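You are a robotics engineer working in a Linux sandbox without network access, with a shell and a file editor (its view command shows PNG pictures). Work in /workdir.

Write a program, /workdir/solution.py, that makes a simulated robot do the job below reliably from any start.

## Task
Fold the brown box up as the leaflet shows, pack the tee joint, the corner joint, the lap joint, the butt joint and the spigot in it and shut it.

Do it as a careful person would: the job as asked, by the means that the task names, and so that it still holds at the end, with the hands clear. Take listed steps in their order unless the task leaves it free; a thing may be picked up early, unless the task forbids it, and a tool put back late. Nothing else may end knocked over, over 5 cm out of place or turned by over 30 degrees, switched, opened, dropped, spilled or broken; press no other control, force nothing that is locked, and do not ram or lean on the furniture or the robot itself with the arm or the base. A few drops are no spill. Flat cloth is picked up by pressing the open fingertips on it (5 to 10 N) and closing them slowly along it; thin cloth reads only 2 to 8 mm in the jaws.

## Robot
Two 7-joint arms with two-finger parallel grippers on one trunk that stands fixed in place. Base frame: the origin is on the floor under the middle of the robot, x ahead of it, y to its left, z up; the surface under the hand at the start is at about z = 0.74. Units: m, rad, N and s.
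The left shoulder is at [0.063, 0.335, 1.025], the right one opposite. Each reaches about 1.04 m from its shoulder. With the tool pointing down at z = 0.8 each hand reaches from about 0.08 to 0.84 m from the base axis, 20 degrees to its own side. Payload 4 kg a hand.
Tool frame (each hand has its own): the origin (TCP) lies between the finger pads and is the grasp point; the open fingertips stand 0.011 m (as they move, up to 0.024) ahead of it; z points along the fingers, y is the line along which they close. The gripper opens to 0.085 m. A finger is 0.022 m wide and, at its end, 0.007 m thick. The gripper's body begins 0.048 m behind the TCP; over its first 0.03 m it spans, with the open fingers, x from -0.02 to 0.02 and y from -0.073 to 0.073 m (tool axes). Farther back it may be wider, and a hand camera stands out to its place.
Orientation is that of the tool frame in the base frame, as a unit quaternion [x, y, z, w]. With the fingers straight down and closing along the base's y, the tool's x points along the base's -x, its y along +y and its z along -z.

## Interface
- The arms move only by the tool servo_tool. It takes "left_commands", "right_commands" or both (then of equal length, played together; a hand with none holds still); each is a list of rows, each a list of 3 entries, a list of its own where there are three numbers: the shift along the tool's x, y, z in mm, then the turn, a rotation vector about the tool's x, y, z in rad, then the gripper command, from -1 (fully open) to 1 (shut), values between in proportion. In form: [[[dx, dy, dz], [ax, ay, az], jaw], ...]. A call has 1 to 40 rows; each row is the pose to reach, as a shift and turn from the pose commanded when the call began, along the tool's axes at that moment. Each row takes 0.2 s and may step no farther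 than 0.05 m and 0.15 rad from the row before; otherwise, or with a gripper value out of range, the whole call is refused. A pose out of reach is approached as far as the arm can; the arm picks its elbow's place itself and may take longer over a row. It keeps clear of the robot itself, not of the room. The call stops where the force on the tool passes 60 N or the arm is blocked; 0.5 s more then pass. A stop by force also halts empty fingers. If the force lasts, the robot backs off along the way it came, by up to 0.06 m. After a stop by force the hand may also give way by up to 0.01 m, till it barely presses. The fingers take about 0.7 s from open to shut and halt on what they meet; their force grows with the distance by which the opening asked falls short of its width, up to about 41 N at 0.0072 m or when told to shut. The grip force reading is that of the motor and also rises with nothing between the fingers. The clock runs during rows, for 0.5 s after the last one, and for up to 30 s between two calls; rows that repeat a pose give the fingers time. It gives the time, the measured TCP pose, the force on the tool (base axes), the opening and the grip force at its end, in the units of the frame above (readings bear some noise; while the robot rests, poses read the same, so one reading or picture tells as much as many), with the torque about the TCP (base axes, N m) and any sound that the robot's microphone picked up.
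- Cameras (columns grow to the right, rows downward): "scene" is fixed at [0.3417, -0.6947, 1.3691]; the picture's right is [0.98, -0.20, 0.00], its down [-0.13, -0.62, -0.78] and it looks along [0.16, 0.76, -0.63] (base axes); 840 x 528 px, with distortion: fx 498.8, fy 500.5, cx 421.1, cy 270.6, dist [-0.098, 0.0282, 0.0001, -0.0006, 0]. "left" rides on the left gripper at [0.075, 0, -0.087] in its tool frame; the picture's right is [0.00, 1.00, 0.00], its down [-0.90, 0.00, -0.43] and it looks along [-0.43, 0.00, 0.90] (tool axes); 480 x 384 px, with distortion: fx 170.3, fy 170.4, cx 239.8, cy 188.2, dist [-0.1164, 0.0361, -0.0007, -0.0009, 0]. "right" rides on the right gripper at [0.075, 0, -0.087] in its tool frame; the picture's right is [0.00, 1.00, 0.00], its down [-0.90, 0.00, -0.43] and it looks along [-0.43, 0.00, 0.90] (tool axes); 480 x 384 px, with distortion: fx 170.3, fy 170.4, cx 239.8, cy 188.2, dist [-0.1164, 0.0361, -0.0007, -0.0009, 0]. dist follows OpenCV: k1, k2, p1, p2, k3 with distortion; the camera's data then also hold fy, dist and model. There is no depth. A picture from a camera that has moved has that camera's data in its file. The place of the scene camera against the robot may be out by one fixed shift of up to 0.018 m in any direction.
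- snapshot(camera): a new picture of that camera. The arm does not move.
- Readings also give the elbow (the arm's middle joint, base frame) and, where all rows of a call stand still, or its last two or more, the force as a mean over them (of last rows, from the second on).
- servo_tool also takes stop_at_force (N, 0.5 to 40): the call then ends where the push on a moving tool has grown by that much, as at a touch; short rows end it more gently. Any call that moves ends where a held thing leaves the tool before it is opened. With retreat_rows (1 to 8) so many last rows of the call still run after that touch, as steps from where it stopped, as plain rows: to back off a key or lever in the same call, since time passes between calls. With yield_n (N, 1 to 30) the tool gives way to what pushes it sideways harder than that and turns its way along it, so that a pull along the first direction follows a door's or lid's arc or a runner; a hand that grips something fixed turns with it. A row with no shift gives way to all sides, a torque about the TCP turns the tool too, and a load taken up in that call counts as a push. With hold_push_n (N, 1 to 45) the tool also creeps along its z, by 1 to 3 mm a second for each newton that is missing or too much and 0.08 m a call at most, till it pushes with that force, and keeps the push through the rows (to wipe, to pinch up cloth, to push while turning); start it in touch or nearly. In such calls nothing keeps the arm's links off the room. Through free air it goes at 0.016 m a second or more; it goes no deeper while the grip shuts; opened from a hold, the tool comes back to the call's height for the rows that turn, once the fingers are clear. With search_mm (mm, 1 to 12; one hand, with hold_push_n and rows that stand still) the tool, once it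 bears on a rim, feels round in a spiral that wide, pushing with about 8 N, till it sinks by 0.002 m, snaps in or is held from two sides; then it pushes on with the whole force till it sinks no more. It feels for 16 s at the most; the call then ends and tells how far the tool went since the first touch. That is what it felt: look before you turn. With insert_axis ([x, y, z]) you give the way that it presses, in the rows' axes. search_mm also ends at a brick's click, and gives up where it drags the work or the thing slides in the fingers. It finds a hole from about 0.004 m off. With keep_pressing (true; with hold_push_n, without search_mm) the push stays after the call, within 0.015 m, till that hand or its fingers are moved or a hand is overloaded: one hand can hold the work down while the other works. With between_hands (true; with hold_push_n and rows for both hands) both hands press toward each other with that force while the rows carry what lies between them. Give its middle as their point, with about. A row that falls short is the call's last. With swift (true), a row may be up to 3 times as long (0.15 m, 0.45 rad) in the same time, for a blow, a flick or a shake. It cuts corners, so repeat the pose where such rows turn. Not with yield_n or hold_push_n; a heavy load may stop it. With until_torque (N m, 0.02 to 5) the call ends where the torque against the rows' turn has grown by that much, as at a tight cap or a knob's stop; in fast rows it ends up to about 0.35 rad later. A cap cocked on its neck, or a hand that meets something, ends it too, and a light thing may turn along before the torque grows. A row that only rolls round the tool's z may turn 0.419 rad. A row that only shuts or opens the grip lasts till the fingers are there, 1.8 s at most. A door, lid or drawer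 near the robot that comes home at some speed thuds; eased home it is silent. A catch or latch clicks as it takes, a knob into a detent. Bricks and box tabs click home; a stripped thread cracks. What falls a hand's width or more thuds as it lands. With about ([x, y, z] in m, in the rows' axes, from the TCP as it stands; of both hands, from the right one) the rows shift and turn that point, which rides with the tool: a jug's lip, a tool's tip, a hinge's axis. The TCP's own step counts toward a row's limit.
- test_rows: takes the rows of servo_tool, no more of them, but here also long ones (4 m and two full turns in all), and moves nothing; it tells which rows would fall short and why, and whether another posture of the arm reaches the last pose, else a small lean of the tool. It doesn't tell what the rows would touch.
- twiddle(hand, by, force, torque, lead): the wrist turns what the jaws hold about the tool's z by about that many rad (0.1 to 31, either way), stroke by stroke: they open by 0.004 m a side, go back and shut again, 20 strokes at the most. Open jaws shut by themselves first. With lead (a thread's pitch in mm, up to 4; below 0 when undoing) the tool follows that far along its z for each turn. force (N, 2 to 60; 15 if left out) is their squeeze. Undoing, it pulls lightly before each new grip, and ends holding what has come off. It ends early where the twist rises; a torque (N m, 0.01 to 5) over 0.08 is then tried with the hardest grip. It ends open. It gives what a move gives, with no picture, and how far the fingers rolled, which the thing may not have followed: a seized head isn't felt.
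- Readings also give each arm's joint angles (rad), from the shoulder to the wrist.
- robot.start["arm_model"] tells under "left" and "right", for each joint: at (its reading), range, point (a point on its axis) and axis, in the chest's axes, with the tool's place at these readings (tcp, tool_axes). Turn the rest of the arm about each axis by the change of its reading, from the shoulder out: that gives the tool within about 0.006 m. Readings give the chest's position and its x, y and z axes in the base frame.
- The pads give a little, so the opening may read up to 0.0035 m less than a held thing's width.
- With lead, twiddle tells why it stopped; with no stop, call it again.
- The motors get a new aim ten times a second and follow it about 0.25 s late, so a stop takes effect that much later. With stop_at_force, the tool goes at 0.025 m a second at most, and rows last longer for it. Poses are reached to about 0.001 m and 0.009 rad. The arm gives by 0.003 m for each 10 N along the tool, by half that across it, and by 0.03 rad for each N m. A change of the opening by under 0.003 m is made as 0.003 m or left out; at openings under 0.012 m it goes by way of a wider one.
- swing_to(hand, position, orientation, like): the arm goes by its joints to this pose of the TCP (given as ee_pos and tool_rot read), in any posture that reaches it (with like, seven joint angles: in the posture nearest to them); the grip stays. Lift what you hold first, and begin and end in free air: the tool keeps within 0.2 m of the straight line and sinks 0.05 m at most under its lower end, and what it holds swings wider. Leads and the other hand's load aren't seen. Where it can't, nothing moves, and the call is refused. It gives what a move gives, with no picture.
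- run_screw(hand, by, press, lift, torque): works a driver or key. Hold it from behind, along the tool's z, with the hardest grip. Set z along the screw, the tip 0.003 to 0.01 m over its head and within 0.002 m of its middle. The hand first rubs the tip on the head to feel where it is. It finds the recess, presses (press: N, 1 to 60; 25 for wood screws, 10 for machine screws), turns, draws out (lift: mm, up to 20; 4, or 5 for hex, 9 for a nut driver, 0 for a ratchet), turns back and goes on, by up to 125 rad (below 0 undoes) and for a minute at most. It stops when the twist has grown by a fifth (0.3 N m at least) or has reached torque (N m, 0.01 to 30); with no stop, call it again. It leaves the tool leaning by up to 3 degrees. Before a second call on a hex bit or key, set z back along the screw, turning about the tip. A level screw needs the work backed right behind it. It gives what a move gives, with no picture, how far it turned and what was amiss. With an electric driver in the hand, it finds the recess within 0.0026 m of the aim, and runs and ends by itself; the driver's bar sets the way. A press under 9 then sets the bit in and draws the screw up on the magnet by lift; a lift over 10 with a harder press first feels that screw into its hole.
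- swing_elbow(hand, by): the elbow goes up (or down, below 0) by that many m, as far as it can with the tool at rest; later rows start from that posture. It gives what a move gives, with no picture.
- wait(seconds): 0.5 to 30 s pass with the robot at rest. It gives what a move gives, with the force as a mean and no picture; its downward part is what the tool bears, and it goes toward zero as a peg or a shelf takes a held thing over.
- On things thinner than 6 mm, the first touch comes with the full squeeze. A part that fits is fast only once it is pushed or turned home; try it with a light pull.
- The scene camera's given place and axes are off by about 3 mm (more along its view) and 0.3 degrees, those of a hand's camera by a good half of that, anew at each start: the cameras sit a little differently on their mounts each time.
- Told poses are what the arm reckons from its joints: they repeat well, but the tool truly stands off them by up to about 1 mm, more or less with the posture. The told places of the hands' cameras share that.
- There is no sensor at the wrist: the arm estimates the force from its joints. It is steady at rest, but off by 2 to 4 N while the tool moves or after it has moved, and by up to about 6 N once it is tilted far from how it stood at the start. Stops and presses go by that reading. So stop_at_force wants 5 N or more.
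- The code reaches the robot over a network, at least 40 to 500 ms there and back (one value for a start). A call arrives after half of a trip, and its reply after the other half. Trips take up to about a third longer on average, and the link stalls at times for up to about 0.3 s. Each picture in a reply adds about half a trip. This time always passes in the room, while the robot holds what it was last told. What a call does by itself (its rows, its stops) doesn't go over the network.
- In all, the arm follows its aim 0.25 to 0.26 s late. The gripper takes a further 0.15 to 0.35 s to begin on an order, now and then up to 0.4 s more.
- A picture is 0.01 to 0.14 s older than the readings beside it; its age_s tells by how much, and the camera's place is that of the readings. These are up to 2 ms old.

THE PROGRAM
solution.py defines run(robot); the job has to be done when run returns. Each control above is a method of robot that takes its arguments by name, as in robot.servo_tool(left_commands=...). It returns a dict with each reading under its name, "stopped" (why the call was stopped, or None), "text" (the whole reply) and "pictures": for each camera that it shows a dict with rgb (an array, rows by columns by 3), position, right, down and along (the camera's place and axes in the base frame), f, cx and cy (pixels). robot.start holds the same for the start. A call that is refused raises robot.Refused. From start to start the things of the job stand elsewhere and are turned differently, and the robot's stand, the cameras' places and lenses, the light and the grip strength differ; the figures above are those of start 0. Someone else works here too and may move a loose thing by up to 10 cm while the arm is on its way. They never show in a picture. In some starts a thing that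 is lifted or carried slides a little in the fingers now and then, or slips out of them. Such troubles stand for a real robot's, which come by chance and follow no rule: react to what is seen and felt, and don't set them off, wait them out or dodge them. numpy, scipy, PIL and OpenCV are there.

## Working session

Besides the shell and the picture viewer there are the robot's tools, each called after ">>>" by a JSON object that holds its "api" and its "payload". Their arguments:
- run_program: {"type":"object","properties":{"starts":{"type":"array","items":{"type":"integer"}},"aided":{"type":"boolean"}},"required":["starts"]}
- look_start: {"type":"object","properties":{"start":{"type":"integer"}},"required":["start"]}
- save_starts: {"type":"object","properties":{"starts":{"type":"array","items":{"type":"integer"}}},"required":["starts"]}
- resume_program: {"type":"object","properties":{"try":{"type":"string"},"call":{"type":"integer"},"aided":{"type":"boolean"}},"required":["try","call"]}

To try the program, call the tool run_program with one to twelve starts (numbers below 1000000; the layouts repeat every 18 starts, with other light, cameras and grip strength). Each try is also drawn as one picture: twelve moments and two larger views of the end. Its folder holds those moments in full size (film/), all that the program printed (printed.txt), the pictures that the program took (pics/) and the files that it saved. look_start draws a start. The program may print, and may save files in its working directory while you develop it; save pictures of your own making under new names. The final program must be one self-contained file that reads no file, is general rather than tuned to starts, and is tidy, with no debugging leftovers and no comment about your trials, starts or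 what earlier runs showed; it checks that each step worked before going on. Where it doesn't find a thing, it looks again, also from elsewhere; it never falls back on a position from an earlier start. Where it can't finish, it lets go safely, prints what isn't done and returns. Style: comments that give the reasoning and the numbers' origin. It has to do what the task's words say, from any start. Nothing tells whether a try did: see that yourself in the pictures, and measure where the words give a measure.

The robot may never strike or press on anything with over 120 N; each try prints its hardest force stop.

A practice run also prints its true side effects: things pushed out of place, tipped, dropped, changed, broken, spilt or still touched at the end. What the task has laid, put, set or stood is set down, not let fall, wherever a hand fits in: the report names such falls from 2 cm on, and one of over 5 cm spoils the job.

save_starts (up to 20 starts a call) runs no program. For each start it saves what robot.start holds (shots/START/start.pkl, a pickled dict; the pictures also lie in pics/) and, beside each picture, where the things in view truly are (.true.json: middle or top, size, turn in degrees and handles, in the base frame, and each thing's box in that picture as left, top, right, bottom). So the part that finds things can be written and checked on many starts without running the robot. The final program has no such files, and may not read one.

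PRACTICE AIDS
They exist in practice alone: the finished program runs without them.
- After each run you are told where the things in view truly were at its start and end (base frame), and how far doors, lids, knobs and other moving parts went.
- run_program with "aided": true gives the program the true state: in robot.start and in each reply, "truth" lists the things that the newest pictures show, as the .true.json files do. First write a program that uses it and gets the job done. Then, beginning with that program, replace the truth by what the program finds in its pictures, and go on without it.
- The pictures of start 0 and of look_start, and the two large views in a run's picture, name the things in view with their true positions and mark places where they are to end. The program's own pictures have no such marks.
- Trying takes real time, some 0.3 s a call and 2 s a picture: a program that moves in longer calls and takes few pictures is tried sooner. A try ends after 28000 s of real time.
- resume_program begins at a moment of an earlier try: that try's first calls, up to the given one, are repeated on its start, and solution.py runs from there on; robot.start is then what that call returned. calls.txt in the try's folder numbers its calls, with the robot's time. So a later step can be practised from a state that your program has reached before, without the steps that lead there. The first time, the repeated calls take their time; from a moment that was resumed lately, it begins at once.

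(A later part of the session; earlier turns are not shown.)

```bash
cd /workdir; cat src/e_job.py
```

```text
# --------------------------------------------------------------------------------------
# Handling the samples
# --------------------------------------------------------------------------------------

# In the task's order: the length of the seam, the size across it, and the place in the box.
# The places leave room for the fingers, and for the wings and the flap that come down inside.
# Up to the last, they keep the floor along both sides free for a sample that slips on its way in.
SAMPLES = {
    'tee joint': (40, 40, (30, -26)),
    'corner joint': (40, 32, (-30, -27)),
    'lap joint': (40, 48, (-30, 30)),
    'butt joint': (32, 50, (23, 30)),
    'spigot': (38, 38, (64, 22)),
}
LOW = 24        # carrying height: just over the other samples, which are up to 20 high


def approach(bench, hand, pose):
    """Bring one hand to a pose, over the open lid, with the other out of the way."""
    other = OTHER[hand]
    aside = Frame(450, -SIDE[other] * 300, bench.arms.table, 0).pose(other, (0, 0, 240), gap=85)
    bench.arms.travel({hand: pose, other: aside}, 210 if bench.folds else 110)


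def handy(hand, frame, period, easy=60):
    """The frame, turned by whole periods so that it is nearest to `easy` degrees inward of the arm's line.

    The wrist has room from 140 degrees outward to 165 inward; the work in the box wants it far inward.
    """
    easy = bearing(hand, frame.origin) + SIDE[hand] * easy
    return Frame(*frame.origin, easy + wrap(frame.heading - easy, period))


def rake(bench, spot):
    """Draw a sample into reach. Leaning by 30 degrees, the hand gets 155 mm farther or nearer."""
    hand = own_hand(spot)
    ahead = shoulder(hand) + [390, 0] - spot
    frame = handy(hand, Frame(*spot, bench.arms.table, math.degrees(math.atan2(ahead[1], ahead[0]))), 180)
    toward = np.array([0, np.sign(ahead @ frame.axes[:2, 1])])
    way = next(way for way in range(0, 400, 10) if in_reach(hand, frame.world((*toward * way, 0)))) + 25

    def at(along, z):
        return frame.pose(hand, (*toward * along, z), 0, toward * 30, 20, toward * 11)

    approach(bench, hand, at(-45, 40))
    bench.arms.go({hand: [at(-45, 1), at(way - 20, 1), at(way - 30, 1), at(way - 30, 40)]}, step=10)
    return frame.world((*toward * way, 0))[:2]


def inspect(bench, spot):
    """Measure the sample at a spot with the camera right above it, 75 mm beside the TCP."""
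    if not in_reach(hand_for(spot), spot):
        spot = rake(bench, spot)
    hand = hand_for(spot)
    frame = Frame(*spot, bench.arms.table, bearing(hand, spot) + SIDE[hand] * 90)
    approach(bench, hand, frame.pose(hand, (0, -75, 60), 0, gap=85))
    bench.arms.wait(0.5)
    return next(iter(Patch(bench.picture(hand), frame, 60).samples()), None)


class Grip:
    """A sample in one hand. The fingers close along its seam, on two sawn faces, or else across it."""

    def __init__(self, bench, sample, across=False, easy=60):
        self.bench, self.arms, self.hand = bench, bench.arms, hand_for(sample.frame.origin)
        self.frame = handy(self.hand, sample.frame.shifted(0, 0, 90 * across), 180, easy)
        # Some plates are only 4 thick, so the pads take hold of the spigot's tube, and of the
        # others at the seam, where the upright is. Outlines come out 2 mm too large.
        size = sample.length if across else sample.width
        self.width, self.height = (20, 7) if sample.tube else (size - 2, 1)
        self.offset = 0.8 * self.frame.local(sample.frame.world((0, sample.seam, 0)))[1]

    def pose(self, frame, z, gap=0):
        """The hand's pose with the sample's underside z over `frame`."""
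        return with_gap(frame.pose(self.hand, (0, self.offset, z + self.height), 0, gap=self.width), gap)

    def under_lid(self):
        """Where the hand would meet the raised lid: with its knuckles, or with its camera, which rides 80 mm out."""
        box, folds, plan = self.bench.box, self.bench.folds, self.bench.plan
        seen_from_camera = Frame(*(box.origin - self.frame.axes @ [0, 80, 0]), box.heading)
        return plan.footprint(box, folds, 65, above=70) | plan.footprint(seen_from_camera, folds, 45, above=70)

    def has_room(self, play):
        """Level with the top of the walls, the knuckles stand 23 mm farther out than the pads."""
        bench, half = self.bench, (self.width + play) / 2 + 23
        if not bench.folds:
            return True
        knuckles = self.frame.world([(x * half, self.offset + y * 15, 0) for x in (-1, 0, 1) for y in (-1, 1)])
        beyond = (abs(bench.box.local(knuckles)[:, :2]) - (HALF_X, HALF_Y)).max(1)
        if (beyond < -4).all():
            return self.frame.axes[:, 1] @ bench.box.axes[:, 1] < 0.3      # the camera is not toward the lid
        return (beyond > 4).all() and not bench.plan.at(self.under_lid(), self.frame.origin)

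    def crowded(self, play):
        """Whether a finger would come down on another sample; those reach up to 32 mm from their middles."""
        fingers = self.frame.world([(x * ((self.width + play) / 2 + 4), self.offset, 0) for x in (-1, 1)])
        return any(np.linalg.norm(fingers[:, :2] - spot, axis=1).min() < 38 for spot in self.neighbours())

    def neighbours(self):
        return sorted(self.bench.plan.spots, key=lambda spot: np.linalg.norm(spot - self.frame.origin[:2]))[1:]

    def take(self, play=20):
        arms, hand, frame, wide = self.arms, self.hand, self.frame, self.width + play
        arms.go({hand: [self.pose(frame, 55, wide)] * 2 + [self.pose(frame, LOW, wide)]}, step=25)
        if arms.go({hand: [self.pose(frame, 2, wide)]}, touch=12):
            raise Hitch('a finger has come down on something')
        arms.go({hand: [self.pose(frame, 0, wide), self.pose(frame, 0)]})
        check_pinch(arms, hand, 12, round(self.width + 7))

    def way_to(self, goal):
        """A way over free table, so that the sample can be taken up again if it slips."""
        bench, plan, start = self.bench, self.bench.plan, self.frame.origin
        reach = plan.distance(shoulder(self.hand))
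        toll = 1.0 + 100 * (plan.grown(~plan.free, 30) | (reach < NEAREST) | (reach > REACH))
        toll += 100 * plan.footprint(bench.box, bench.folds, 25) + 10 * plan.footprint(bench.box, bench.folds, 55)
        toll += 100 * self.under_lid()
        for spot in self.neighbours():
            toll += np.maximum(75 - plan.distance(spot), 0)
        return [self.pose(Frame(*point[:2], plan.z, self.frame.heading), LOW)
                for point in (start, plan.corner(start, goal.origin, toll), goal.origin)]

    def touch_down(self, way, place):
        """Carry the sample along a way and lower it by feel. Returns how far it has slid down in the fingers."""
        arms, hand = self.arms, self.hand
        arms.go({hand: [*way, self.pose(place, LOW)]}, carrying=hand)
        arms.go({hand: [self.pose(place, -2)]}, touch=8, carrying=hand)
        return arms.pose(hand)[2] - self.pose(place, 0)[2]

    def put(self, way, place):
        self.touch_down(way, place)
        loose = with_gap(self.arms.pose(self.hand), self.arms.width(self.hand) + 8)
        self.arms.go({self.hand: [loose] * 4 + [moved(loose, z=25), moved(loose, z=70)]}, step=25)


def choose_grip(bench, sample, play):
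    """The first grip for which the box leaves room, if there is one, and where possible the other samples too."""
    grips = (Grip(bench, sample, across, easy) for across in (False, True) for easy in (60, -50))
    return min((grip for grip in grips if grip.has_room(play)), key=lambda grip: grip.crowded(play), default=None)


def take_up(bench, sample):
    """Take a sample once a last look has shown it in its place: somebody may move it while the hand is on its way."""
    for _ in range(3):
        grip = choose_grip(bench, sample, 20) or Grip(bench, sample)
        approach(bench, grip.hand, grip.pose(grip.frame, 55, 85))
        seen = next(iter(Patch(bench.picture(grip.hand), grip.frame, 55).samples()), None)
        if seen is None:
            break
        # In this slanting view an upright may hide the seam, so only the outline counts.
        if (np.linalg.norm(seen.frame.origin - sample.frame.origin) < 7
                and (sample.tube or abs(wrap(seen.frame.heading - sample.frame.heading, 90)) < 10)):
            grip.take()
            return grip
        sample = inspect(bench, seen.frame.origin[:2]) or sample
    raise Hitch('the sample is no longer where it was')


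def clear_room(bench):
    """Move the samples that lie where the blank will sweep or the fingers will work."""
    plan, missed = bench.plan, False
    frames = [middle.shifted(0, -60) for *_, middles in turning_plan(bench) for middle in middles[::2]]
    room = plan.grown(sum(np.int32(plan.footprint(box, {})) for box in (*frames, *work_places(bench))), 50)
    for k, spot in enumerate(plan.spots):
        if not plan.at(room, spot) and in_reach(own_hand(spot), spot):
            continue
        sample = inspect(bench, spot)
        if sample is None:
            missed = True
            continue
        plan.spots[k] = sample.frame.origin[:2]
        hand = hand_for(plan.spots[k])
        good = (~plan.grown(room, 20) & ~plan.grown(~plan.free, 50) & (plan.points[..., 1] * SIDE[hand] < 0)
                & (abs(plan.distance(shoulder(hand)) - 470) < 170))
        for other in plan.spots[:k] + plan.spots[k + 1:]:
            good &= plan.distance(other) > 95
        if not good.any():
            raise Unfinished('there is no room to put a sample aside')
        aside = plan.points[good][plan.distance(plan.spots[k])[good].argmin(), :2]
        grip = take_up(bench, sample)
        place = Frame(*aside, plan.z, grip.frame.heading)
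        grip.put(grip.way_to(place), place)
        plan.spots[k] = aside
    if missed:
        raise Hitch('a sample is no longer where it was')


class Packing:
    """Puts the samples into the open box and keeps track of what is in it."""

    HALF = 130      # of the picture of the box's floor, which takes in the sides

    def __init__(self, bench):
        self.bench, self.packed = bench, []
        self.contents = np.zeros((2 * self.HALF + 1,) * 2, np.uint8)
        self.lost_at_box, self.lost_where = None, None

    def floor(self):
        return Frame(*self.bench.box.world((0, 0, CARD)), self.bench.box.heading)

    def place(self, name, hand):
        """The camera rides toward the robot, clear of the lid; by the side, the fingers must close along it."""
        return self.floor().shifted(*SAMPLES[name][2], SIDE[hand] * (90 if name == 'spigot' else 180))

    def newcomer(self, hand):
        """The patch of the box's floor that shows what has not been there before."""
        approach(self.bench, hand, self.floor().pose(hand, (0, 70, 90), -180, gap=85))
        self.bench.arms.wait(0.5)
        return Patch(self.bench.picture(hand), self.floor(), self.HALF, self.contents)

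    def make_way(self, point):
        """Slide the box sideways, away from a sample that lies too close to it."""
        box = self.bench.box
        y = np.clip(box.origin[1] + 45 * np.sign(box.local(point)[0]), -120, -10)     # as far as shutting it allows
        move_box(self.bench, Frame(box.origin[0], y, box.origin[2], 0), 'back', 'lid')

    def carry_in(self, name, grip):
        """Carry a sample to the middle of the box's side, lift it just over the wall and set it in its place.

        It is never higher than it has to be, lest it slip and fall far. Set on the table
        beside the wall, it shows how low it hangs.
        """
        box, place = self.bench.box, self.place(name, grip.hand)
        side = np.sign(box.local(grip.frame.origin)[0])
        gate = Frame(*box.shifted(side * 165, 0).origin, place.heading)
        entry = Frame(*self.floor().shifted(side * 50, 0).origin, place.heading)
        over = CARD / 2 + WALL + 4 + grip.touch_down(grip.way_to(gate), gate)
        grip.put([grip.pose(gate, over), grip.pose(entry, over - CARD), grip.pose(entry, LOW)], place)

    def set_right(self, name, fallen):
        """Take up a sample that has fallen into the box, if the fingers have room, and set it in its place.
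        The hand stands square to the walls, 20 mm from them at least, and its jaws square the sample."""
        floor = self.floor()
        x, y, _ = floor.local(fallen.frame.origin)
        sizes = abs(turn(z=fallen.frame.heading - floor.heading)[:2, :2]) @ (fallen.width, fallen.length)
        grip = choose_grip(self.bench, Sample(floor.shifted(np.clip(x, -82, 82), y), *sizes, 0, False), 10)
        if grip:
            place = self.place(name, grip.hand)
            approach(self.bench, grip.hand, grip.pose(grip.frame, 55, grip.width + 10))
            grip.take(10)
            middle = [Frame(*floor.origin, frame.heading) for frame in (grip.frame, place)]     # room to turn
            grip.put([grip.pose(frame, LOW) for frame in (grip.frame, *middle)], place)

    def pack_one(self, name, sample):
        bench = self.bench
        if not choose_grip(bench, sample, 20):
            self.make_way(sample.frame.origin)
        grip = take_up(bench, sample)
        went_well = attempt(bench, f'packing the {name}', lambda: self.carry_in(name, grip))
        if not went_well:
            where = bench.arms.pose(grip.hand)[:3]
            if (abs(bench.box.local(where)[:2]) < (140, HALF_Y)).all():
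                self.lost_at_box, self.lost_where = name, where
            bench.look('back', 'lid', y=60)
        patch = self.newcomer(grip.hand)
        if patch.samples() and not went_well:
            attempt(bench, f'setting the {name} right', lambda: self.set_right(name, patch.samples()[0]))
            patch = self.newcomer(grip.hand)
        if not patch.samples():
            raise Hitch(f'the {name} is not to be seen in the box')
        self.contents |= patch.steel
        self.packed.append(name)

    def pack_rest(self):
        """Tell the loose samples apart by their sizes, and pack them in the task's order."""
        names, plan = [name for name in SAMPLES if name not in self.packed], self.bench.plan
        loose = [sample for sample in (inspect(self.bench, spot) for spot in plan.spots) if sample]
        plan.spots = [sample.frame.origin[:2] for sample in loose]
        unlike = [[abs(s.width - 2 - SAMPLES[name][0]) + abs(s.length - 1 - SAMPLES[name][1])
                   + 10 * (s.tube != (name == 'spigot')) for s in loose] for name in names]
        found = {names[row]: loose[column] for row, column in zip(*linear_sum_assignment(unlike))}
        for name in names:
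            if name in found:
                self.pack_one(name, found[name])
                plan.spots = [spot for spot in plan.spots if (spot != found[name].frame.origin[:2]).any()]
            elif name != self.lost_at_box:
                raise Hitch(f'the {name} is not to be seen')
            elif self.lost_where is not None:
                self.make_way(self.lost_where)
                self.lost_where = None
                raise Hitch(f'the {name} may have been hidden by the box')
            else:       # it is not on the table, so it lies on the others
                self.packed.append(name)


# --------------------------------------------------------------------------------------
# The job
# --------------------------------------------------------------------------------------

def attempt(bench, what, act):
    """Tell whether `act` has gone without a hitch. After one, the hands let go."""
    try:
        act()
        return True
    except Hitch as hitch:
        print(f'While {what}: {hitch}')
        bench.arms.let_go()
        return False


def make_room(bench):
    """What is still left after some rounds is no sample, or hardly in the way."""
    for _ in range(8):
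        if attempt(bench, 'making room', lambda: clear_room(bench)):
            return
        bench.survey()


def ensure(bench, what, act, done, hinges=(), y=40, tries=4):
    """Act and look until `done` holds. A hitch may mean that a sample has been put in the way."""
    for _ in range(tries):
        went_well = attempt(bench, what, act)
        bench.look(*hinges, y=y)
        if done():
            return
        if not went_well:
            bench.survey()
            make_room(bench)
    raise Unfinished(f'{what} has not worked')


def place_blank(bench):
    bench.arms.go_home()
    bench.first_survey()
    make_room(bench)
    bench.look(y=60)

    def turn_once():
        clamp_and_turn(bench)
        bench.box = turning_plan(bench)[0][2][-1].shifted(0, -60)

    ensure(bench, 'turning the blank', turn_once, lambda: stands_at(bench.box, work_places(bench)[0]), y=60, tries=7)


def fold_sides(bench):
    for hand in SIDE:
        side = hand + ' side'
        ensure(bench, f'folding the {side}', lambda: fold_side(bench, hand), lambda: bench.folds[side] > 80, [side])


def fold_all_ears(bench):
    for hand in ('left', 'right'):
        ears = [f'{hand} {end} ear' for end in ('front', 'back')]
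        ensure(bench, f'folding the {hand} ears', lambda: fold_ears(bench, hand),
               lambda: min(bench.folds[ear] for ear in ears) > 50, ears, y=0)
        bench.folds.update(dict.fromkeys(ears, 90))
    square_sides(bench)
    bench.folds.update({hand + ' side': 92 for hand in SIDE})
    bench.look()


def fold_front(bench):
    ensure(bench, 'raising the front wall', lambda: start_front(bench), lambda: bench.folds['front'] > 20,
           ['front', 'inner'], y=-60)


def latch(bench):
    """Unless its tabs hold it, the front wall springs back to under 60 degrees."""
    bench.folds['inner'] = 60
    for _ in range(3):
        if attempt(bench, 'rolling the inner wall over', lambda: roll_front(bench)):
            click_front(bench)
            bench.folds.update(rim=90, inner=90)
            bench.look('front', y=0)
            if abs(bench.folds['front'] - 90) > 12:
                break
            bench.folds['front'] = 90
            return
        bench.look('front', 'inner', y=-60)
    raise Unfinished('the front wall is not locked')


def move_box(bench, place, *hinges):
    ensure(bench, 'sliding the box', lambda: slide(bench, place), lambda: stands_at(bench.box, place, 15), hinges, y=80)


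def fold_back(bench):
    move_box(bench, work_places(bench)[1])
    ensure(bench, 'folding the back wall', lambda: swing_tray(bench), lambda: bench.folds['base'] > 33, ['base'], y=100)


def crease_lid(bench):
    ensure(bench, 'creasing the tuck flap', lambda: crease_flap(bench), lambda: bench.folds['flap'] > 35,
           ['base', 'flap'], y=170)
    for hand in SIDE:
        wing = hand + ' wing'
        ensure(bench, f'creasing the {wing}', lambda: crease_wing(bench, hand), lambda: bench.folds[wing] > 85,
               ['base', wing], y=150)


def set_down(bench):
    move_box(bench, work_places(bench)[2], 'back')


def pack_all(bench):
    packing = Packing(bench)
    for ahead in VIEWS * 5:     # each slip costs a round
        bench.survey(ahead)
        if attempt(bench, 'packing', packing.pack_rest):
            return bench.look('back', 'lid', y=60)
    raise Unfinished('packing the ' + ', the '.join(name for name in SAMPLES if name not in packing.packed))


def shut(bench):
    def act():
        shut_lid(bench)
        bench.folds['flap'] = 80

    def is_shut():
        return bench.folds['back'] + bench.folds['lid'] > 174

    ensure(bench, 'shutting the lid', act, is_shut, ['back', 'lid'], y=0, tries=3)
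    ensure(bench, 'seating the rim', lambda: seat_rim(bench), is_shut, ['back', 'lid'], y=0, tries=1)


STEPS = (place_blank, fold_sides, fold_all_ears, fold_front, latch, fold_back, crease_lid, set_down, pack_all, shut)


def run(robot):
    bench = Bench(robot)
    try:
        for step in STEPS:
            step(bench)
    except (Unfinished, Hitch, robot.Refused) as trouble:
        print(f'Not done: {trouble}')
        bench.arms.let_go()
```

```bash
cd /workdir; python3 dev/build.py; cat src/a_geometry.py src/b_vision.py
```

```text
"""Fold the brown mailer box, pack the five weld samples in it and shut it.

Lengths are in mm and angles in degrees, except at the robot's interface.

The box frame has its origin on the table under the middle of the box's base; y points to the
lid and x to the right. The blank is first turned so that its lid points away from the robot.
Every fold is then a fixed path in that frame, and the hand cameras find the frame anew
and check the result between the folds.

Creased card springs back: a crease stays elastic up to about 14 degrees, and beyond that it
comes to rest at about 0.6 of the angle at which it was held for some seconds. A panel that
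has to stand by itself is therefore bent to about 160 degrees and held there.
"""
import contextlib
import itertools
import math

import cv2
import numpy as np
from scipy.optimize import least_squares, linear_sum_assignment
from scipy.spatial.transform import Rotation

SIDE = {'right': 1, 'left': -1}          # sign of the box's x on each hand's side
OTHER = {'right': 'left', 'left': 'right'}
REACH = 720         # from the shoulder to the wrist, a little short of the stretched arm
NEAREST = 255       # the same, with the elbow bent nearly to its stop


class Hitch(Exception):
    """Something was seen or felt that should not be; the step can be tried again."""


class Unfinished(Exception):
    """A step has failed, and trying it again has not helped."""


def sind(angle):
    return math.sin(math.radians(angle))


def cosd(angle):
    return math.cos(math.radians(angle))


def wrap(angle, period=360):
    return (angle + period / 2) % period - period / 2


def turn(x=0.0, y=0.0, z=0.0):
    """The matrix of a rotation vector given in degrees."""
    return Rotation.from_rotvec(np.radians([x, y, z])).as_matrix()


def shoulder(hand):
    return np.array([63, -SIDE[hand] * 335])


def from_shoulder(hand, point):
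    return np.asarray(point)[:2] - shoulder(hand)


def bearing(hand, point):
    x, y = from_shoulder(hand, point)
    return math.degrees(math.atan2(y, x))


def in_reach(hand, point):
    """With the fingers down on the table, the wrist is about level with the shoulder."""
    return NEAREST < np.linalg.norm(from_shoulder(hand, point)) < REACH - 5


def own_hand(point):
    return 'left' if point[1] > 0 else 'right'


def hand_for(point):
    own = own_hand(point)
    return OTHER[own] if in_reach(OTHER[own], point) and not in_reach(own, point) else own


# --------------------------------------------------------------------------------------
# The blank, as measured in rectified pictures of it
# --------------------------------------------------------------------------------------

CARD = 3.0          # thickness; the hinges lie in the middle of the card
HALF_X = 101.6      # middle of the base to the hinges of the sides
HALF_Y = 71.7       # middle of the base to the hinges of the front and back walls
WALL = 48.0         # height of the walls
EAR_Y = 68.2        # middle of the base to the hinges of the ears
LID_X = 97.0        # middle of the lid to the hinges of its wings
LID = 133.0         # depth of the lid
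WING = 40.5         # width of a wing
FLAP = 39.0         # depth of the tuck flap
INNER = 52.0        # top of the front wall to the free edge of the inner wall
TOP = WALL + CARD   # height of the finished box


def make_panels():
    """name: (parent, a point on the hinge, the way from the hinge across the panel, outline)

    The box can lie on its base or on its back wall, so each of the two has an angle to the table.
    """
    def both(*half):
        return [*half, *((-x, y) for x, y in reversed(half))]

    top, lid, edge = HALF_Y + WALL, HALF_Y + WALL + LID, HALF_X + WALL
    rim = top + 6.6
    panels = {
        'base': (None, (0, HALF_Y), (0, -1), both((HALF_X, -HALF_Y), (HALF_X, HALF_Y))),
        'front': ('base', (0, -HALF_Y), (0, -1), both((HALF_X, -top), (HALF_X, -HALF_Y))),
        'rim': ('front', (0, -top), (0, -1), both((98, -rim), (98, -top))),
        'inner': ('rim', (0, -rim), (0, -1), both((95.5, -top - INNER), (98, -rim))),
        'back': (None, (0, HALF_Y), (0, 1), both((HALF_X, HALF_Y), (HALF_X, top))),
        'lid': ('back', (0, top), (0, 1), both((LID_X, top), (LID_X, lid))),
        'flap': ('lid', (0, lid), (0, 1), both((91.5, lid), (80.5, lid + FLAP))),
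    }
    for hand, s in SIDE.items():
        def own(*points):
            return [(s * x, y) for x, y in points]

        side = hand + ' side'
        panels[side] = ('base', (s * HALF_X, 0), (s, 0),
                        own((HALF_X, -EAR_Y), (edge, -EAR_Y), (edge, EAR_Y), (HALF_X, EAR_Y)))
        for name, e, end in (('back', 1, 123), ('front', -1, 126.6)):
            panels[f'{hand} {name} ear'] = (side, (0, e * EAR_Y), (0, e), own(
                (104, e * EAR_Y), (148, e * EAR_Y), (148, e * (end - 20)), (138, e * end), (104, e * end)))
        panels[hand + ' wing'] = ('lid', (s * LID_X, 0), (s, 0), own(
            (LID_X, 122), (108, 128), (117, 137), (127, 150), (LID_X + WING, 171),
            (LID_X + WING, 229), (LID_X, 245.5)))
        panels[hand + ' tab'] = ('inner', (0, -rim), (0, -1), own((39, -175), (73, -175), (73, -160), (39, -160)))
    return panels


PANELS = make_panels()


class Frame:
    """An upright frame on the table; heading is the bearing of its y from the robot's x."""

    def __init__(self, x, y, z, heading):
        self.origin = np.array([x, y, z], float)
        self.heading = heading
        self.axes = turn(z=heading - 90)

    def world(self, points):
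        return self.origin + np.asarray(points, float) @ self.axes.T

    def local(self, points):
        return (np.asarray(points, float) - self.origin) @ self.axes

    def shifted(self, x, y, turned=0):
        return Frame(*self.world((x, y, 0)), self.heading + turned)

    def pose(self, hand, at, cam=90, lean=(0, 0), gap=0, touch=(0, 0)):
        """The hand's pose that puts a point of the fingertips at `at`.

        cam is the side on which the hand's camera rides: 0 toward y, 90 outward, -90 inward
        and -180 toward -y. lean tips the wrist toward x and y. gap is the opening. touch is
        the offset of the touching point from the middle between the tips, along x and y.
        """
        lean = self.axes[:2, :2] @ lean
        offset = turn(-lean[1], lean[0]) @ self.axes @ [*touch, -tip_ahead(gap)]
        return np.array([*(self.world(at) - offset), self.heading - SIDE[hand] * cam, *lean, gap])


def tip_ahead(gap):
    """How far the fingertips stand ahead of the TCP: they ride on links 57.5 long, which
    gives the 11 (open) to 24 (shut) of the gripper's data."""
    return math.sqrt(57.5 ** 2 - (gap / 2 - 5.7) ** 2) - 33.4


def corners(box, folds):
    """Each panel's corners, on both faces, in the base frame, with the hinges at `folds`."""
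    placed, found = {None: (box.axes, box.origin)}, {}
    for name, (parent, hinge, across, outline) in PANELS.items():
        axes, origin = placed[parent]
        angle = folds.get(name, 0)
        if angle:
            fold, pivot = turn(across[1] * angle, -across[0] * angle), np.array([*hinge, CARD / 2])
            axes, origin = axes @ fold, origin + axes @ (pivot - fold @ pivot)
        placed[name] = axes, origin
        found[name] = origin + np.array([(x, y, z) for z in (0, CARD) for x, y in outline]) @ axes.T
    return found


def tray_point(base, y, z):
    """Box (y, z) of a point of the tray when that is tipped up about the back wall's hinge."""
    hinge = np.array([HALF_Y, CARD / 2])
    return hinge + turn(z=-base)[:2, :2] @ ([y, z] - hinge)


def lid_point(back, lid, along, off=0.0):
    """Box (y, z) of a point `along` the lid from its hinge and `off` it to the outside."""
    slope = back + lid
    return np.array([HALF_Y + WALL * cosd(back) + along * cosd(slope) + off * sind(slope),
                     CARD / 2 + WALL * sind(back) + along * sind(slope) - off * cosd(slope)])


# --------------------------------------------------------------------------------------
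# Seeing
# --------------------------------------------------------------------------------------

# On a scale of warmth from the blue table (0) to the brown card (1), bare steel reads about
# 0.42 and the sheen of the lamps on the table up to 0.25.
IS_TABLE, IS_STEEL, IS_CARD = 0.25, 0.42, 0.7


class Camera:
    """What is learnt about one hand camera: its colour cast and the error of its mount."""

    def __init__(self):
        self.table, self.card = None, None      # log(red / blue) of the two
        self.mount = np.zeros(6)                # shift and turn in the camera's own axes


class Picture:
    """A snapshot, freed of lens distortion."""

    def __init__(self, shot, camera):
        self.camera = camera
        self.position = np.array(shot['position'], float) * 1000
        self.axes = np.array([shot['right'], shot['down'], shot['along']], float).T
        self.f, self.middle = shot['f'], np.array([shot['cx'], shot['cy']])
        lens = np.array([[self.f, 0, shot['cx']], [0, shot.get('fy', self.f), shot['cy']], [0, 0, 1]])
        ideal = np.array([[self.f, 0, shot['cx']], [0, self.f, shot['cy']], [0, 0, 1]])
        rgb = np.asarray(shot['rgb'], np.float32)
        maps = cv2.initUndistortRectifyMap(lens, np.array(shot.get('dist', [0.0] * 5), float), None,
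                                           ideal, rgb.shape[1::-1], cv2.CV_32FC1)
        rgb = cv2.remap(cv2.GaussianBlur(rgb, (0, 0), 0.6), *maps, cv2.INTER_LINEAR,
                        borderMode=cv2.BORDER_REPLICATE)
        self.red, self.blue = rgb[..., 0] + 8, rgb[..., 2] + 8      # 8 levels damp the grain in shadows
        self.chroma = np.log(self.red / self.blue)

    def warmth(self):
        """A lamp's glint burns out the colour of steel; the matt table never gets that bright."""
        warmth = (self.chroma - self.camera.table) / (self.camera.card - self.camera.table)
        return np.where(self.red > 250, np.maximum(warmth, IS_STEEL), warmth)

    def place(self):
        mount = self.camera.mount
        return self.position + self.axes @ mount[:3], self.axes @ turn(*mount[3:])

    def project(self, points):
        """Pixels of points in the base frame; those behind the camera land far outside."""
        position, axes = self.place()
        seen = (points - position) @ axes
        return self.middle + self.f * seen[..., :2] / np.maximum(seen[..., 2:], 5)

    def on_plane(self, pixels, z):
        """Where the rays through pixels meet the level z."""
        position, axes = self.place()
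        flat = (np.asarray(pixels, float) - self.middle) / self.f
        rays = np.concatenate([flat, np.ones_like(flat[..., :1])], -1) @ axes.T
        return position + rays * (z - position[2]) / np.minimum(rays[..., 2:], -1e-3)

    def cover(self, solids):
        """The mask of the pixels that convex solids, given by their corners, cover."""
        mask = np.zeros(self.chroma.shape, np.uint8)
        for points in solids:
            hull = cv2.convexHull(np.round(self.project(points) * 8).astype(np.int32))
            cv2.fillConvexPoly(mask, hull, 1, shift=3)
        return mask


def sample(image, pixels):
    """The image's values at pixels (an array of rows x columns x 2); NaN outside it."""
    pixels = pixels.astype(np.float32)
    return cv2.remap(image.astype(np.float32), pixels[..., 0], pixels[..., 1], cv2.INTER_LINEAR,
                     borderMode=cv2.BORDER_CONSTANT, borderValue=math.nan)


def find_edges(picture, solids, reach):
    """Match the model's outline to steps from card to table, up to `reach` pixels from it.

    A match is: the numbers of the two corners that the outline runs between, the share of
    the way from one to the other, the outward normal, and the pixel of the step. Asking for
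    card on one side and table on the other leaves out fingers, samples, floor and shadows.
    """
    ends, shares, normals, pixels, first = [], [], [], [], 0
    position, axes = picture.place()
    for points in solids:
        seen, depth = picture.project(points), (points - position) @ axes[:, 2]
        hull = cv2.convexHull(seen.astype(np.float32), returnPoints=False)[:, 0]
        for a, b in zip(hull, np.roll(hull, -1)):
            run = seen[b] - seen[a]
            length = np.linalg.norm(run)
            if length < 7 or min(depth[a], depth[b]) < 30:
                continue
            for part in np.arange(3, length - 3, 3) / length:
                ends.append((first + a, first + b))
                shares.append(part * depth[a] / (part * depth[a] + (1 - part) * depth[b]))
                normals.append(np.array([run[1], -run[0]]) / length)
                pixels.append(seen[a] + part * run)
        first += len(points)
    ends, shares = np.array(ends, int).reshape(-1, 2), np.array(shares)
    normals, pixels = np.reshape(normals, (-1, 2)), np.reshape(pixels, (-1, 2))
    if not len(ends):
        return ends, shares, normals, pixels
    offsets = np.arange(-reach - 3, reach + 3.1, 0.5)
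    lines = pixels[:, None] + offsets[:, None] * normals[:, None]
    exposed = np.all(sample(picture.cover(solids), lines[:, (offsets >= 2) & (offsets <= 4)]) < 0.5, 1)
    warmth = sample(picture.warmth(), lines)
    # Red less the table's share of blue mixes linearly in a blurred edge, unlike the warmth.
    brown = sample(picture.red - math.exp(picture.camera.table) * picture.blue, lines)
    fall = np.nan_to_num(brown[:, 3:-7] - brown[:, 7:-3])       # over 2 pixels, 3 from the line's ends
    steps = fall[:, 1:-1] * ((warmth[:, :-12] > IS_CARD) & (warmth[:, 12:] < IS_TABLE + 0.1))
    rows, best = np.arange(len(ends)), steps.argmax(1)
    before, peak, after = (fall[rows, best + k] for k in range(3))
    good = exposed & (steps[rows, best] > 8) & (peak >= before) & (peak > after)
    fine = 0.25 * (before - after) / np.minimum(before - 2 * peak + after, -1e-6)
    pixels = pixels + (offsets[best + 6] + fine)[:, None] * normals
    return ends[good], shares[good], normals[good], pixels[good]


def fit_box(pictures, box, folds, free=(), calibrate=False, reaches=(8, 4, 2)):
    """Fit the box's place, and the hinges named in `free`, to its outline in the pictures.

    With calibrate the cameras' mounts are fitted too, which takes views from all round.
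    Returns the frame, the hinge angles and the number of outline points that agree.
    """
    cameras = list({id(p.camera): p.camera for p in pictures}.values()) if calibrate else []
    start = np.array([*box.origin[:2], box.heading, *(folds.get(name, 0) for name in free), *[0] * 6 * len(cameras)])
    # Loose priors keep what no edge shows where it was; the mounts' are the cameras' stated errors.
    spread = np.array([30, 30, 10, *[15] * len(free), *([1, 1, 1, 0.1, 0.1, 0.1] * len(cameras))])

    def model(values):
        for camera, mount in zip(cameras, values[3 + len(free):].reshape(-1, 6)):
            camera.mount = mount
        return Frame(*values[:2], box.origin[2], values[2]), {**folds, **dict(zip(free, values[3:]))}

    def misses(values):
        points = np.vstack(list(corners(*model(values)).values()))
        across = [((p.project(points[ends[:, 0]] + shares[:, None] * np.diff(points[ends], axis=1)[:, 0])
                    - pixels) * normals).sum(1) for p, (ends, shares, normals, pixels) in zip(pictures, edges)]
        return np.concatenate([*across, (values - start) / spread])

    values = start
    for reach in reaches:
        solids = list(corners(*model(values)).values())
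        edges = [find_edges(p, solids, reach) for p in pictures]
        values = least_squares(misses, values, loss='soft_l1', f_scale=reach / 4, x_scale=spread, max_nfev=20).x
    agree = int((abs(misses(values)[:-len(values)]) < 1).sum())
    return *model(values), agree


def bare_share(pictures, box, folds):
    """In how many of a thousand pixels well inside the model's outline the table shows."""
    solids = corners(box, folds).values()
    inside = np.concatenate([p.warmth()[cv2.erode(p.cover(solids), disc(5)) > 0] for p in pictures])
    return round(1000 * np.mean(inside < IS_TABLE))


def hinge_angles(pictures, box, folds, names):
    """The folds, with these hinges at the angles at which the model covers card and spares table."""
    votes = []
    for p in pictures:
        warmth = p.warmth()
        votes.append(0.5 * (warmth > IS_CARD) - (warmth < IS_TABLE))    # the floor can pass for card

    def score(option):
        solids = corners(box, option).values()
        return sum(vote[p.cover(solids) > 0].sum() for p, vote in zip(pictures, votes))

    # Until it is swept in, an ear is splayed outward by the fold of its side.
    angles = itertools.product(*(range(-36 if name.endswith('ear') else 0, 91, 6) for name in names))
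    return max(({**folds, **dict(zip(names, option))} for option in angles), key=score)


class Plan:
    """The table from above, put together from what `solids` do not hide in several pictures."""

    CELL = 2.5
    XS, YS = np.arange(100, 1000, CELL), np.arange(-600, 600, CELL)     # all that the hands reach

    def __init__(self, pictures, z, solids=()):
        self.z = z
        self.points = np.stack([*np.meshgrid(self.XS, self.YS, indexing='ij'),
                                np.full((len(self.XS), len(self.YS)), z + 6)], -1)
        pixels = [p.project(self.points) for p in pictures]
        self.learn_colours(pictures, pixels)
        # Fingers, sheen and tall things hide the table in some views, and steel mirrors it in
        # one or two. The value a third of the way up from the coldest is proof against both.
        views = np.sort([sample(np.where(p.cover(solids), math.nan, p.warmth()), at)
                         for p, at in zip(pictures, pixels)], axis=0)
        third = np.isfinite(views).sum(0, keepdims=True) // 3
        warmth = np.take_along_axis(views, third, 0)[0]
        self.table, self.card, self.hidden = warmth < IS_TABLE - 0.05, warmth > IS_CARD, np.isnan(warmth)

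    def learn_colours(self, pictures, pixels):
        """In front of the robot the commonest cold colour is the table, and the warm one the card."""
        near = (abs(self.points[..., 0] - 550) < 170) & (abs(self.points[..., 1]) < 400)
        for camera in {p.camera for p in pictures if p.camera.table is None}:
            seen = np.concatenate([sample(p.chroma, at)[near]
                                   for p, at in zip(pictures, pixels) if p.camera is camera])
            seen = seen[~np.isnan(seen)]
            middle = np.percentile(seen, [5, 95]).mean()
            camera.table = np.percentile(seen[seen < middle], 35)       # under the sheen
            camera.card = np.median(seen[seen > middle + 0.15])

    def cells(self, points):
        """(column, row) of points in the base frame."""
        return np.round((np.asarray(points)[..., 1::-1] - [self.YS[0], self.XS[0]]) / self.CELL).astype(np.int32)

    def footprint(self, box, folds, margin=0, above=0, below=math.inf):
        """The mask of the cells under the panels whose tops are between two heights."""
        mask = np.zeros(self.table.shape, np.uint8)
        for points in corners(box, folds).values():
            if above < points[:, 2].max() - self.z < below:
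                cv2.fillConvexPoly(mask, cv2.convexHull(self.cells(points)), 1)
        return self.grown(mask, margin)

    def at(self, cells, point):
        return cells[tuple(self.cells(point)[::-1])]

    def grown(self, mask, margin):
        return cv2.distanceTransform(np.uint8(mask == 0), cv2.DIST_L2, 5) <= margin / self.CELL

    def find_box(self, folds, headings):
        """Try the box's outline at every place and heading: card inside it, table around it."""
        pad, half, best = 90, 130, (-1, None)       # in cells: the lid ends 292 mm from the origin
        card, table = (cv2.copyMakeBorder(m.astype(np.float32), *[pad] * 4, cv2.BORDER_CONSTANT)
                       for m in (self.card, self.table))
        for heading in headings:
            middle = Frame(self.XS[half], self.YS[half], self.z, heading)
            inside = self.footprint(middle, folds, below=60)[:2 * half + 1, :2 * half + 1]
            around = self.grown(inside, 15) & ~inside
            score = (cv2.matchTemplate(card, np.float32(inside / inside.sum()), cv2.TM_CCORR)
                     + cv2.matchTemplate(table, np.float32(around / around.sum()), cv2.TM_CCORR))
            _, top, _, (column, row) = cv2.minMaxLoc(score)
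            if top > best[0]:
                best = top, Frame(self.XS[row + half - pad], self.YS[column + half - pad], self.z, heading)
        return best[1] if best[0] > 1.4 else None       # 2 is a perfect match, bare floor gives 1

    def sort_out(self, box, folds):
        """Tell the samples from the fixed things; a sample has free table all round it."""
        own = self.footprint(box, folds, 8)
        steel = ~self.table & ~self.grown(self.card | self.hidden, 4)
        count, labels = cv2.connectedComponents(cv2.morphologyEx(np.uint8(steel), cv2.MORPH_OPEN, disc(4)))
        self.free, self.spots = self.table | own, []
        for patch in (labels == k for k in range(1, count)):
            around = self.grown(patch, 14) & ~self.grown(patch, 6)
            area, middle = patch.sum() * self.CELL ** 2, self.points[patch].mean(0)[:2]
            # The largest sample covers 40 x 48 mm; of the corner joint half may mirror the table.
            near = np.linalg.norm(from_shoulder(own_hand(middle), middle)) < REACH + 110    # for a leaning hand
            if 300 < area < 3200 and self.free[around].mean() > 0.7 and near and not around[:, [0, -1]].any():
                self.spots.append(middle)
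                self.free |= self.grown(patch, 10)
        self.free = cv2.morphologyEx(np.uint8(self.free), cv2.MORPH_CLOSE, disc(9)) > 0       # specks

    def limits(self):
        """The x of the table's near edge, and of the leaflet where it stands behind the box's places."""
        edge = self.XS[np.argmax(self.table[:, abs(self.YS) < 450].mean(1) > 0.4)]
        blocked = ~self.free[:, (self.YS > -180) & (self.YS < 110)].all(1) & (self.XS > edge + 250)
        return edge, self.XS[np.argmax(blocked)] if blocked.any() else self.XS[-1]

    def corner(self, start, goal, toll):
        """Where the way of two straight legs turns that costs least, by a map of tolls per mm."""
        points, costs = self.points[::6, ::6, :2].reshape(-1, 2), 0
        for end in (start[:2], goal[:2]):
            cells = self.cells(points + np.linspace(0, 1, 40)[:, None, None] * (end - points))
            costs += toll[cells[..., 1], cells[..., 0]].mean(0) * np.linalg.norm(end - points, axis=1)
        return points[costs.argmin()]

    def distance(self, point):
        return np.linalg.norm(self.points[..., :2] - point[:2], axis=-1)


def disc(size):
    return cv2.getStructuringElement(cv2.MORPH_ELLIPSE, (size, size))


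class Sample:
    """A weld sample as it lies. Its seam is `width` long and runs along the x of `frame`, at y = `seam`."""

    def __init__(self, frame, width, length, seam, tube):
        self.frame, self.width, self.length, self.seam, self.tube = frame, width, length, seam, tube


class Patch:
    """A square of one picture, rectified to 1 mm at the height of the samples' plates.

    For the box's floor, `known` is the mask of the samples that were there before.
    """

    def __init__(self, picture, frame, half, known=None):
        self.frame, self.half = frame, half
        x, y = np.meshgrid(*[np.arange(-half, half + 1.0)] * 2)
        pixels = picture.project(frame.world(np.stack([x, y, np.full_like(x, 8)], -1)))
        warmth = cv2.GaussianBlur(np.nan_to_num(sample(picture.warmth(), pixels)), (0, 0), 1)
        self.light = np.nan_to_num(sample(np.log(picture.red + picture.blue), pixels))
        # Weld beads are as warm as card but narrower, and card's blurred rim passes for steel.
        card = cv2.morphologyEx(np.uint8(warmth > IS_CARD), cv2.MORPH_OPEN, disc(11))
        sheen = np.minimum(cv2.GaussianBlur(cv2.morphologyEx(warmth, cv2.MORPH_OPEN, np.ones((47, 47))), (0, 0), 8), 0.2)
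        if known is None:
            steel = (warmth > (sheen + IS_STEEL) / 2) & (card == 0)
        else:
            steel = (abs(x) < HALF_X + 20) & (abs(y) < HALF_Y - 2) & (card == 0) & (cv2.dilate(known, disc(7)) == 0)
        self.steel = cv2.morphologyEx(np.uint8(steel), cv2.MORPH_OPEN, disc(13))

    def samples(self):
        """Those that lie wholly in the square, nearest to its middle first."""
        found = []
        for outline in cv2.findContours(self.steel, cv2.RETR_EXTERNAL, cv2.CHAIN_APPROX_NONE)[0]:
            middle, sizes, angle = cv2.minAreaRect(outline)
            if outline.min() == 0 or outline.max() == 2 * self.half or cv2.contourArea(outline) < 450:
                continue
            # The seam shows as lines along one side of the rectangle; the spigot's is a ring.
            upright = cv2.warpAffine(self.light, cv2.getRotationMatrix2D(middle, angle, 1), self.light.shape)
            inside = cv2.getRectSubPix(upright, tuple(max(int(size) - 8, 5) for size in sizes), middle)
            along, across = (np.abs(np.gradient(inside, axis=axis)).mean(1 - axis) for axis in (1, 0))
            if along.mean() > across.mean():
                along, across, sizes, angle = across, along[::-1], sizes[::-1], angle + 90
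            tube = across.mean() < 1.2 * along.mean() and min(sizes) > 33
            seam = np.average(np.arange(len(across)) - (len(across) - 1) / 2, weights=across ** 2)
            x, y, _ = self.frame.world([*(np.array(middle) - self.half), 0])
            frame = Frame(x, y, self.frame.origin[2], self.frame.heading + angle)
            found.append(Sample(frame, *sizes, 0 if tube else seam, tube))
        return sorted(found, key=lambda s: np.linalg.norm(s.frame.origin - self.frame.origin))
```

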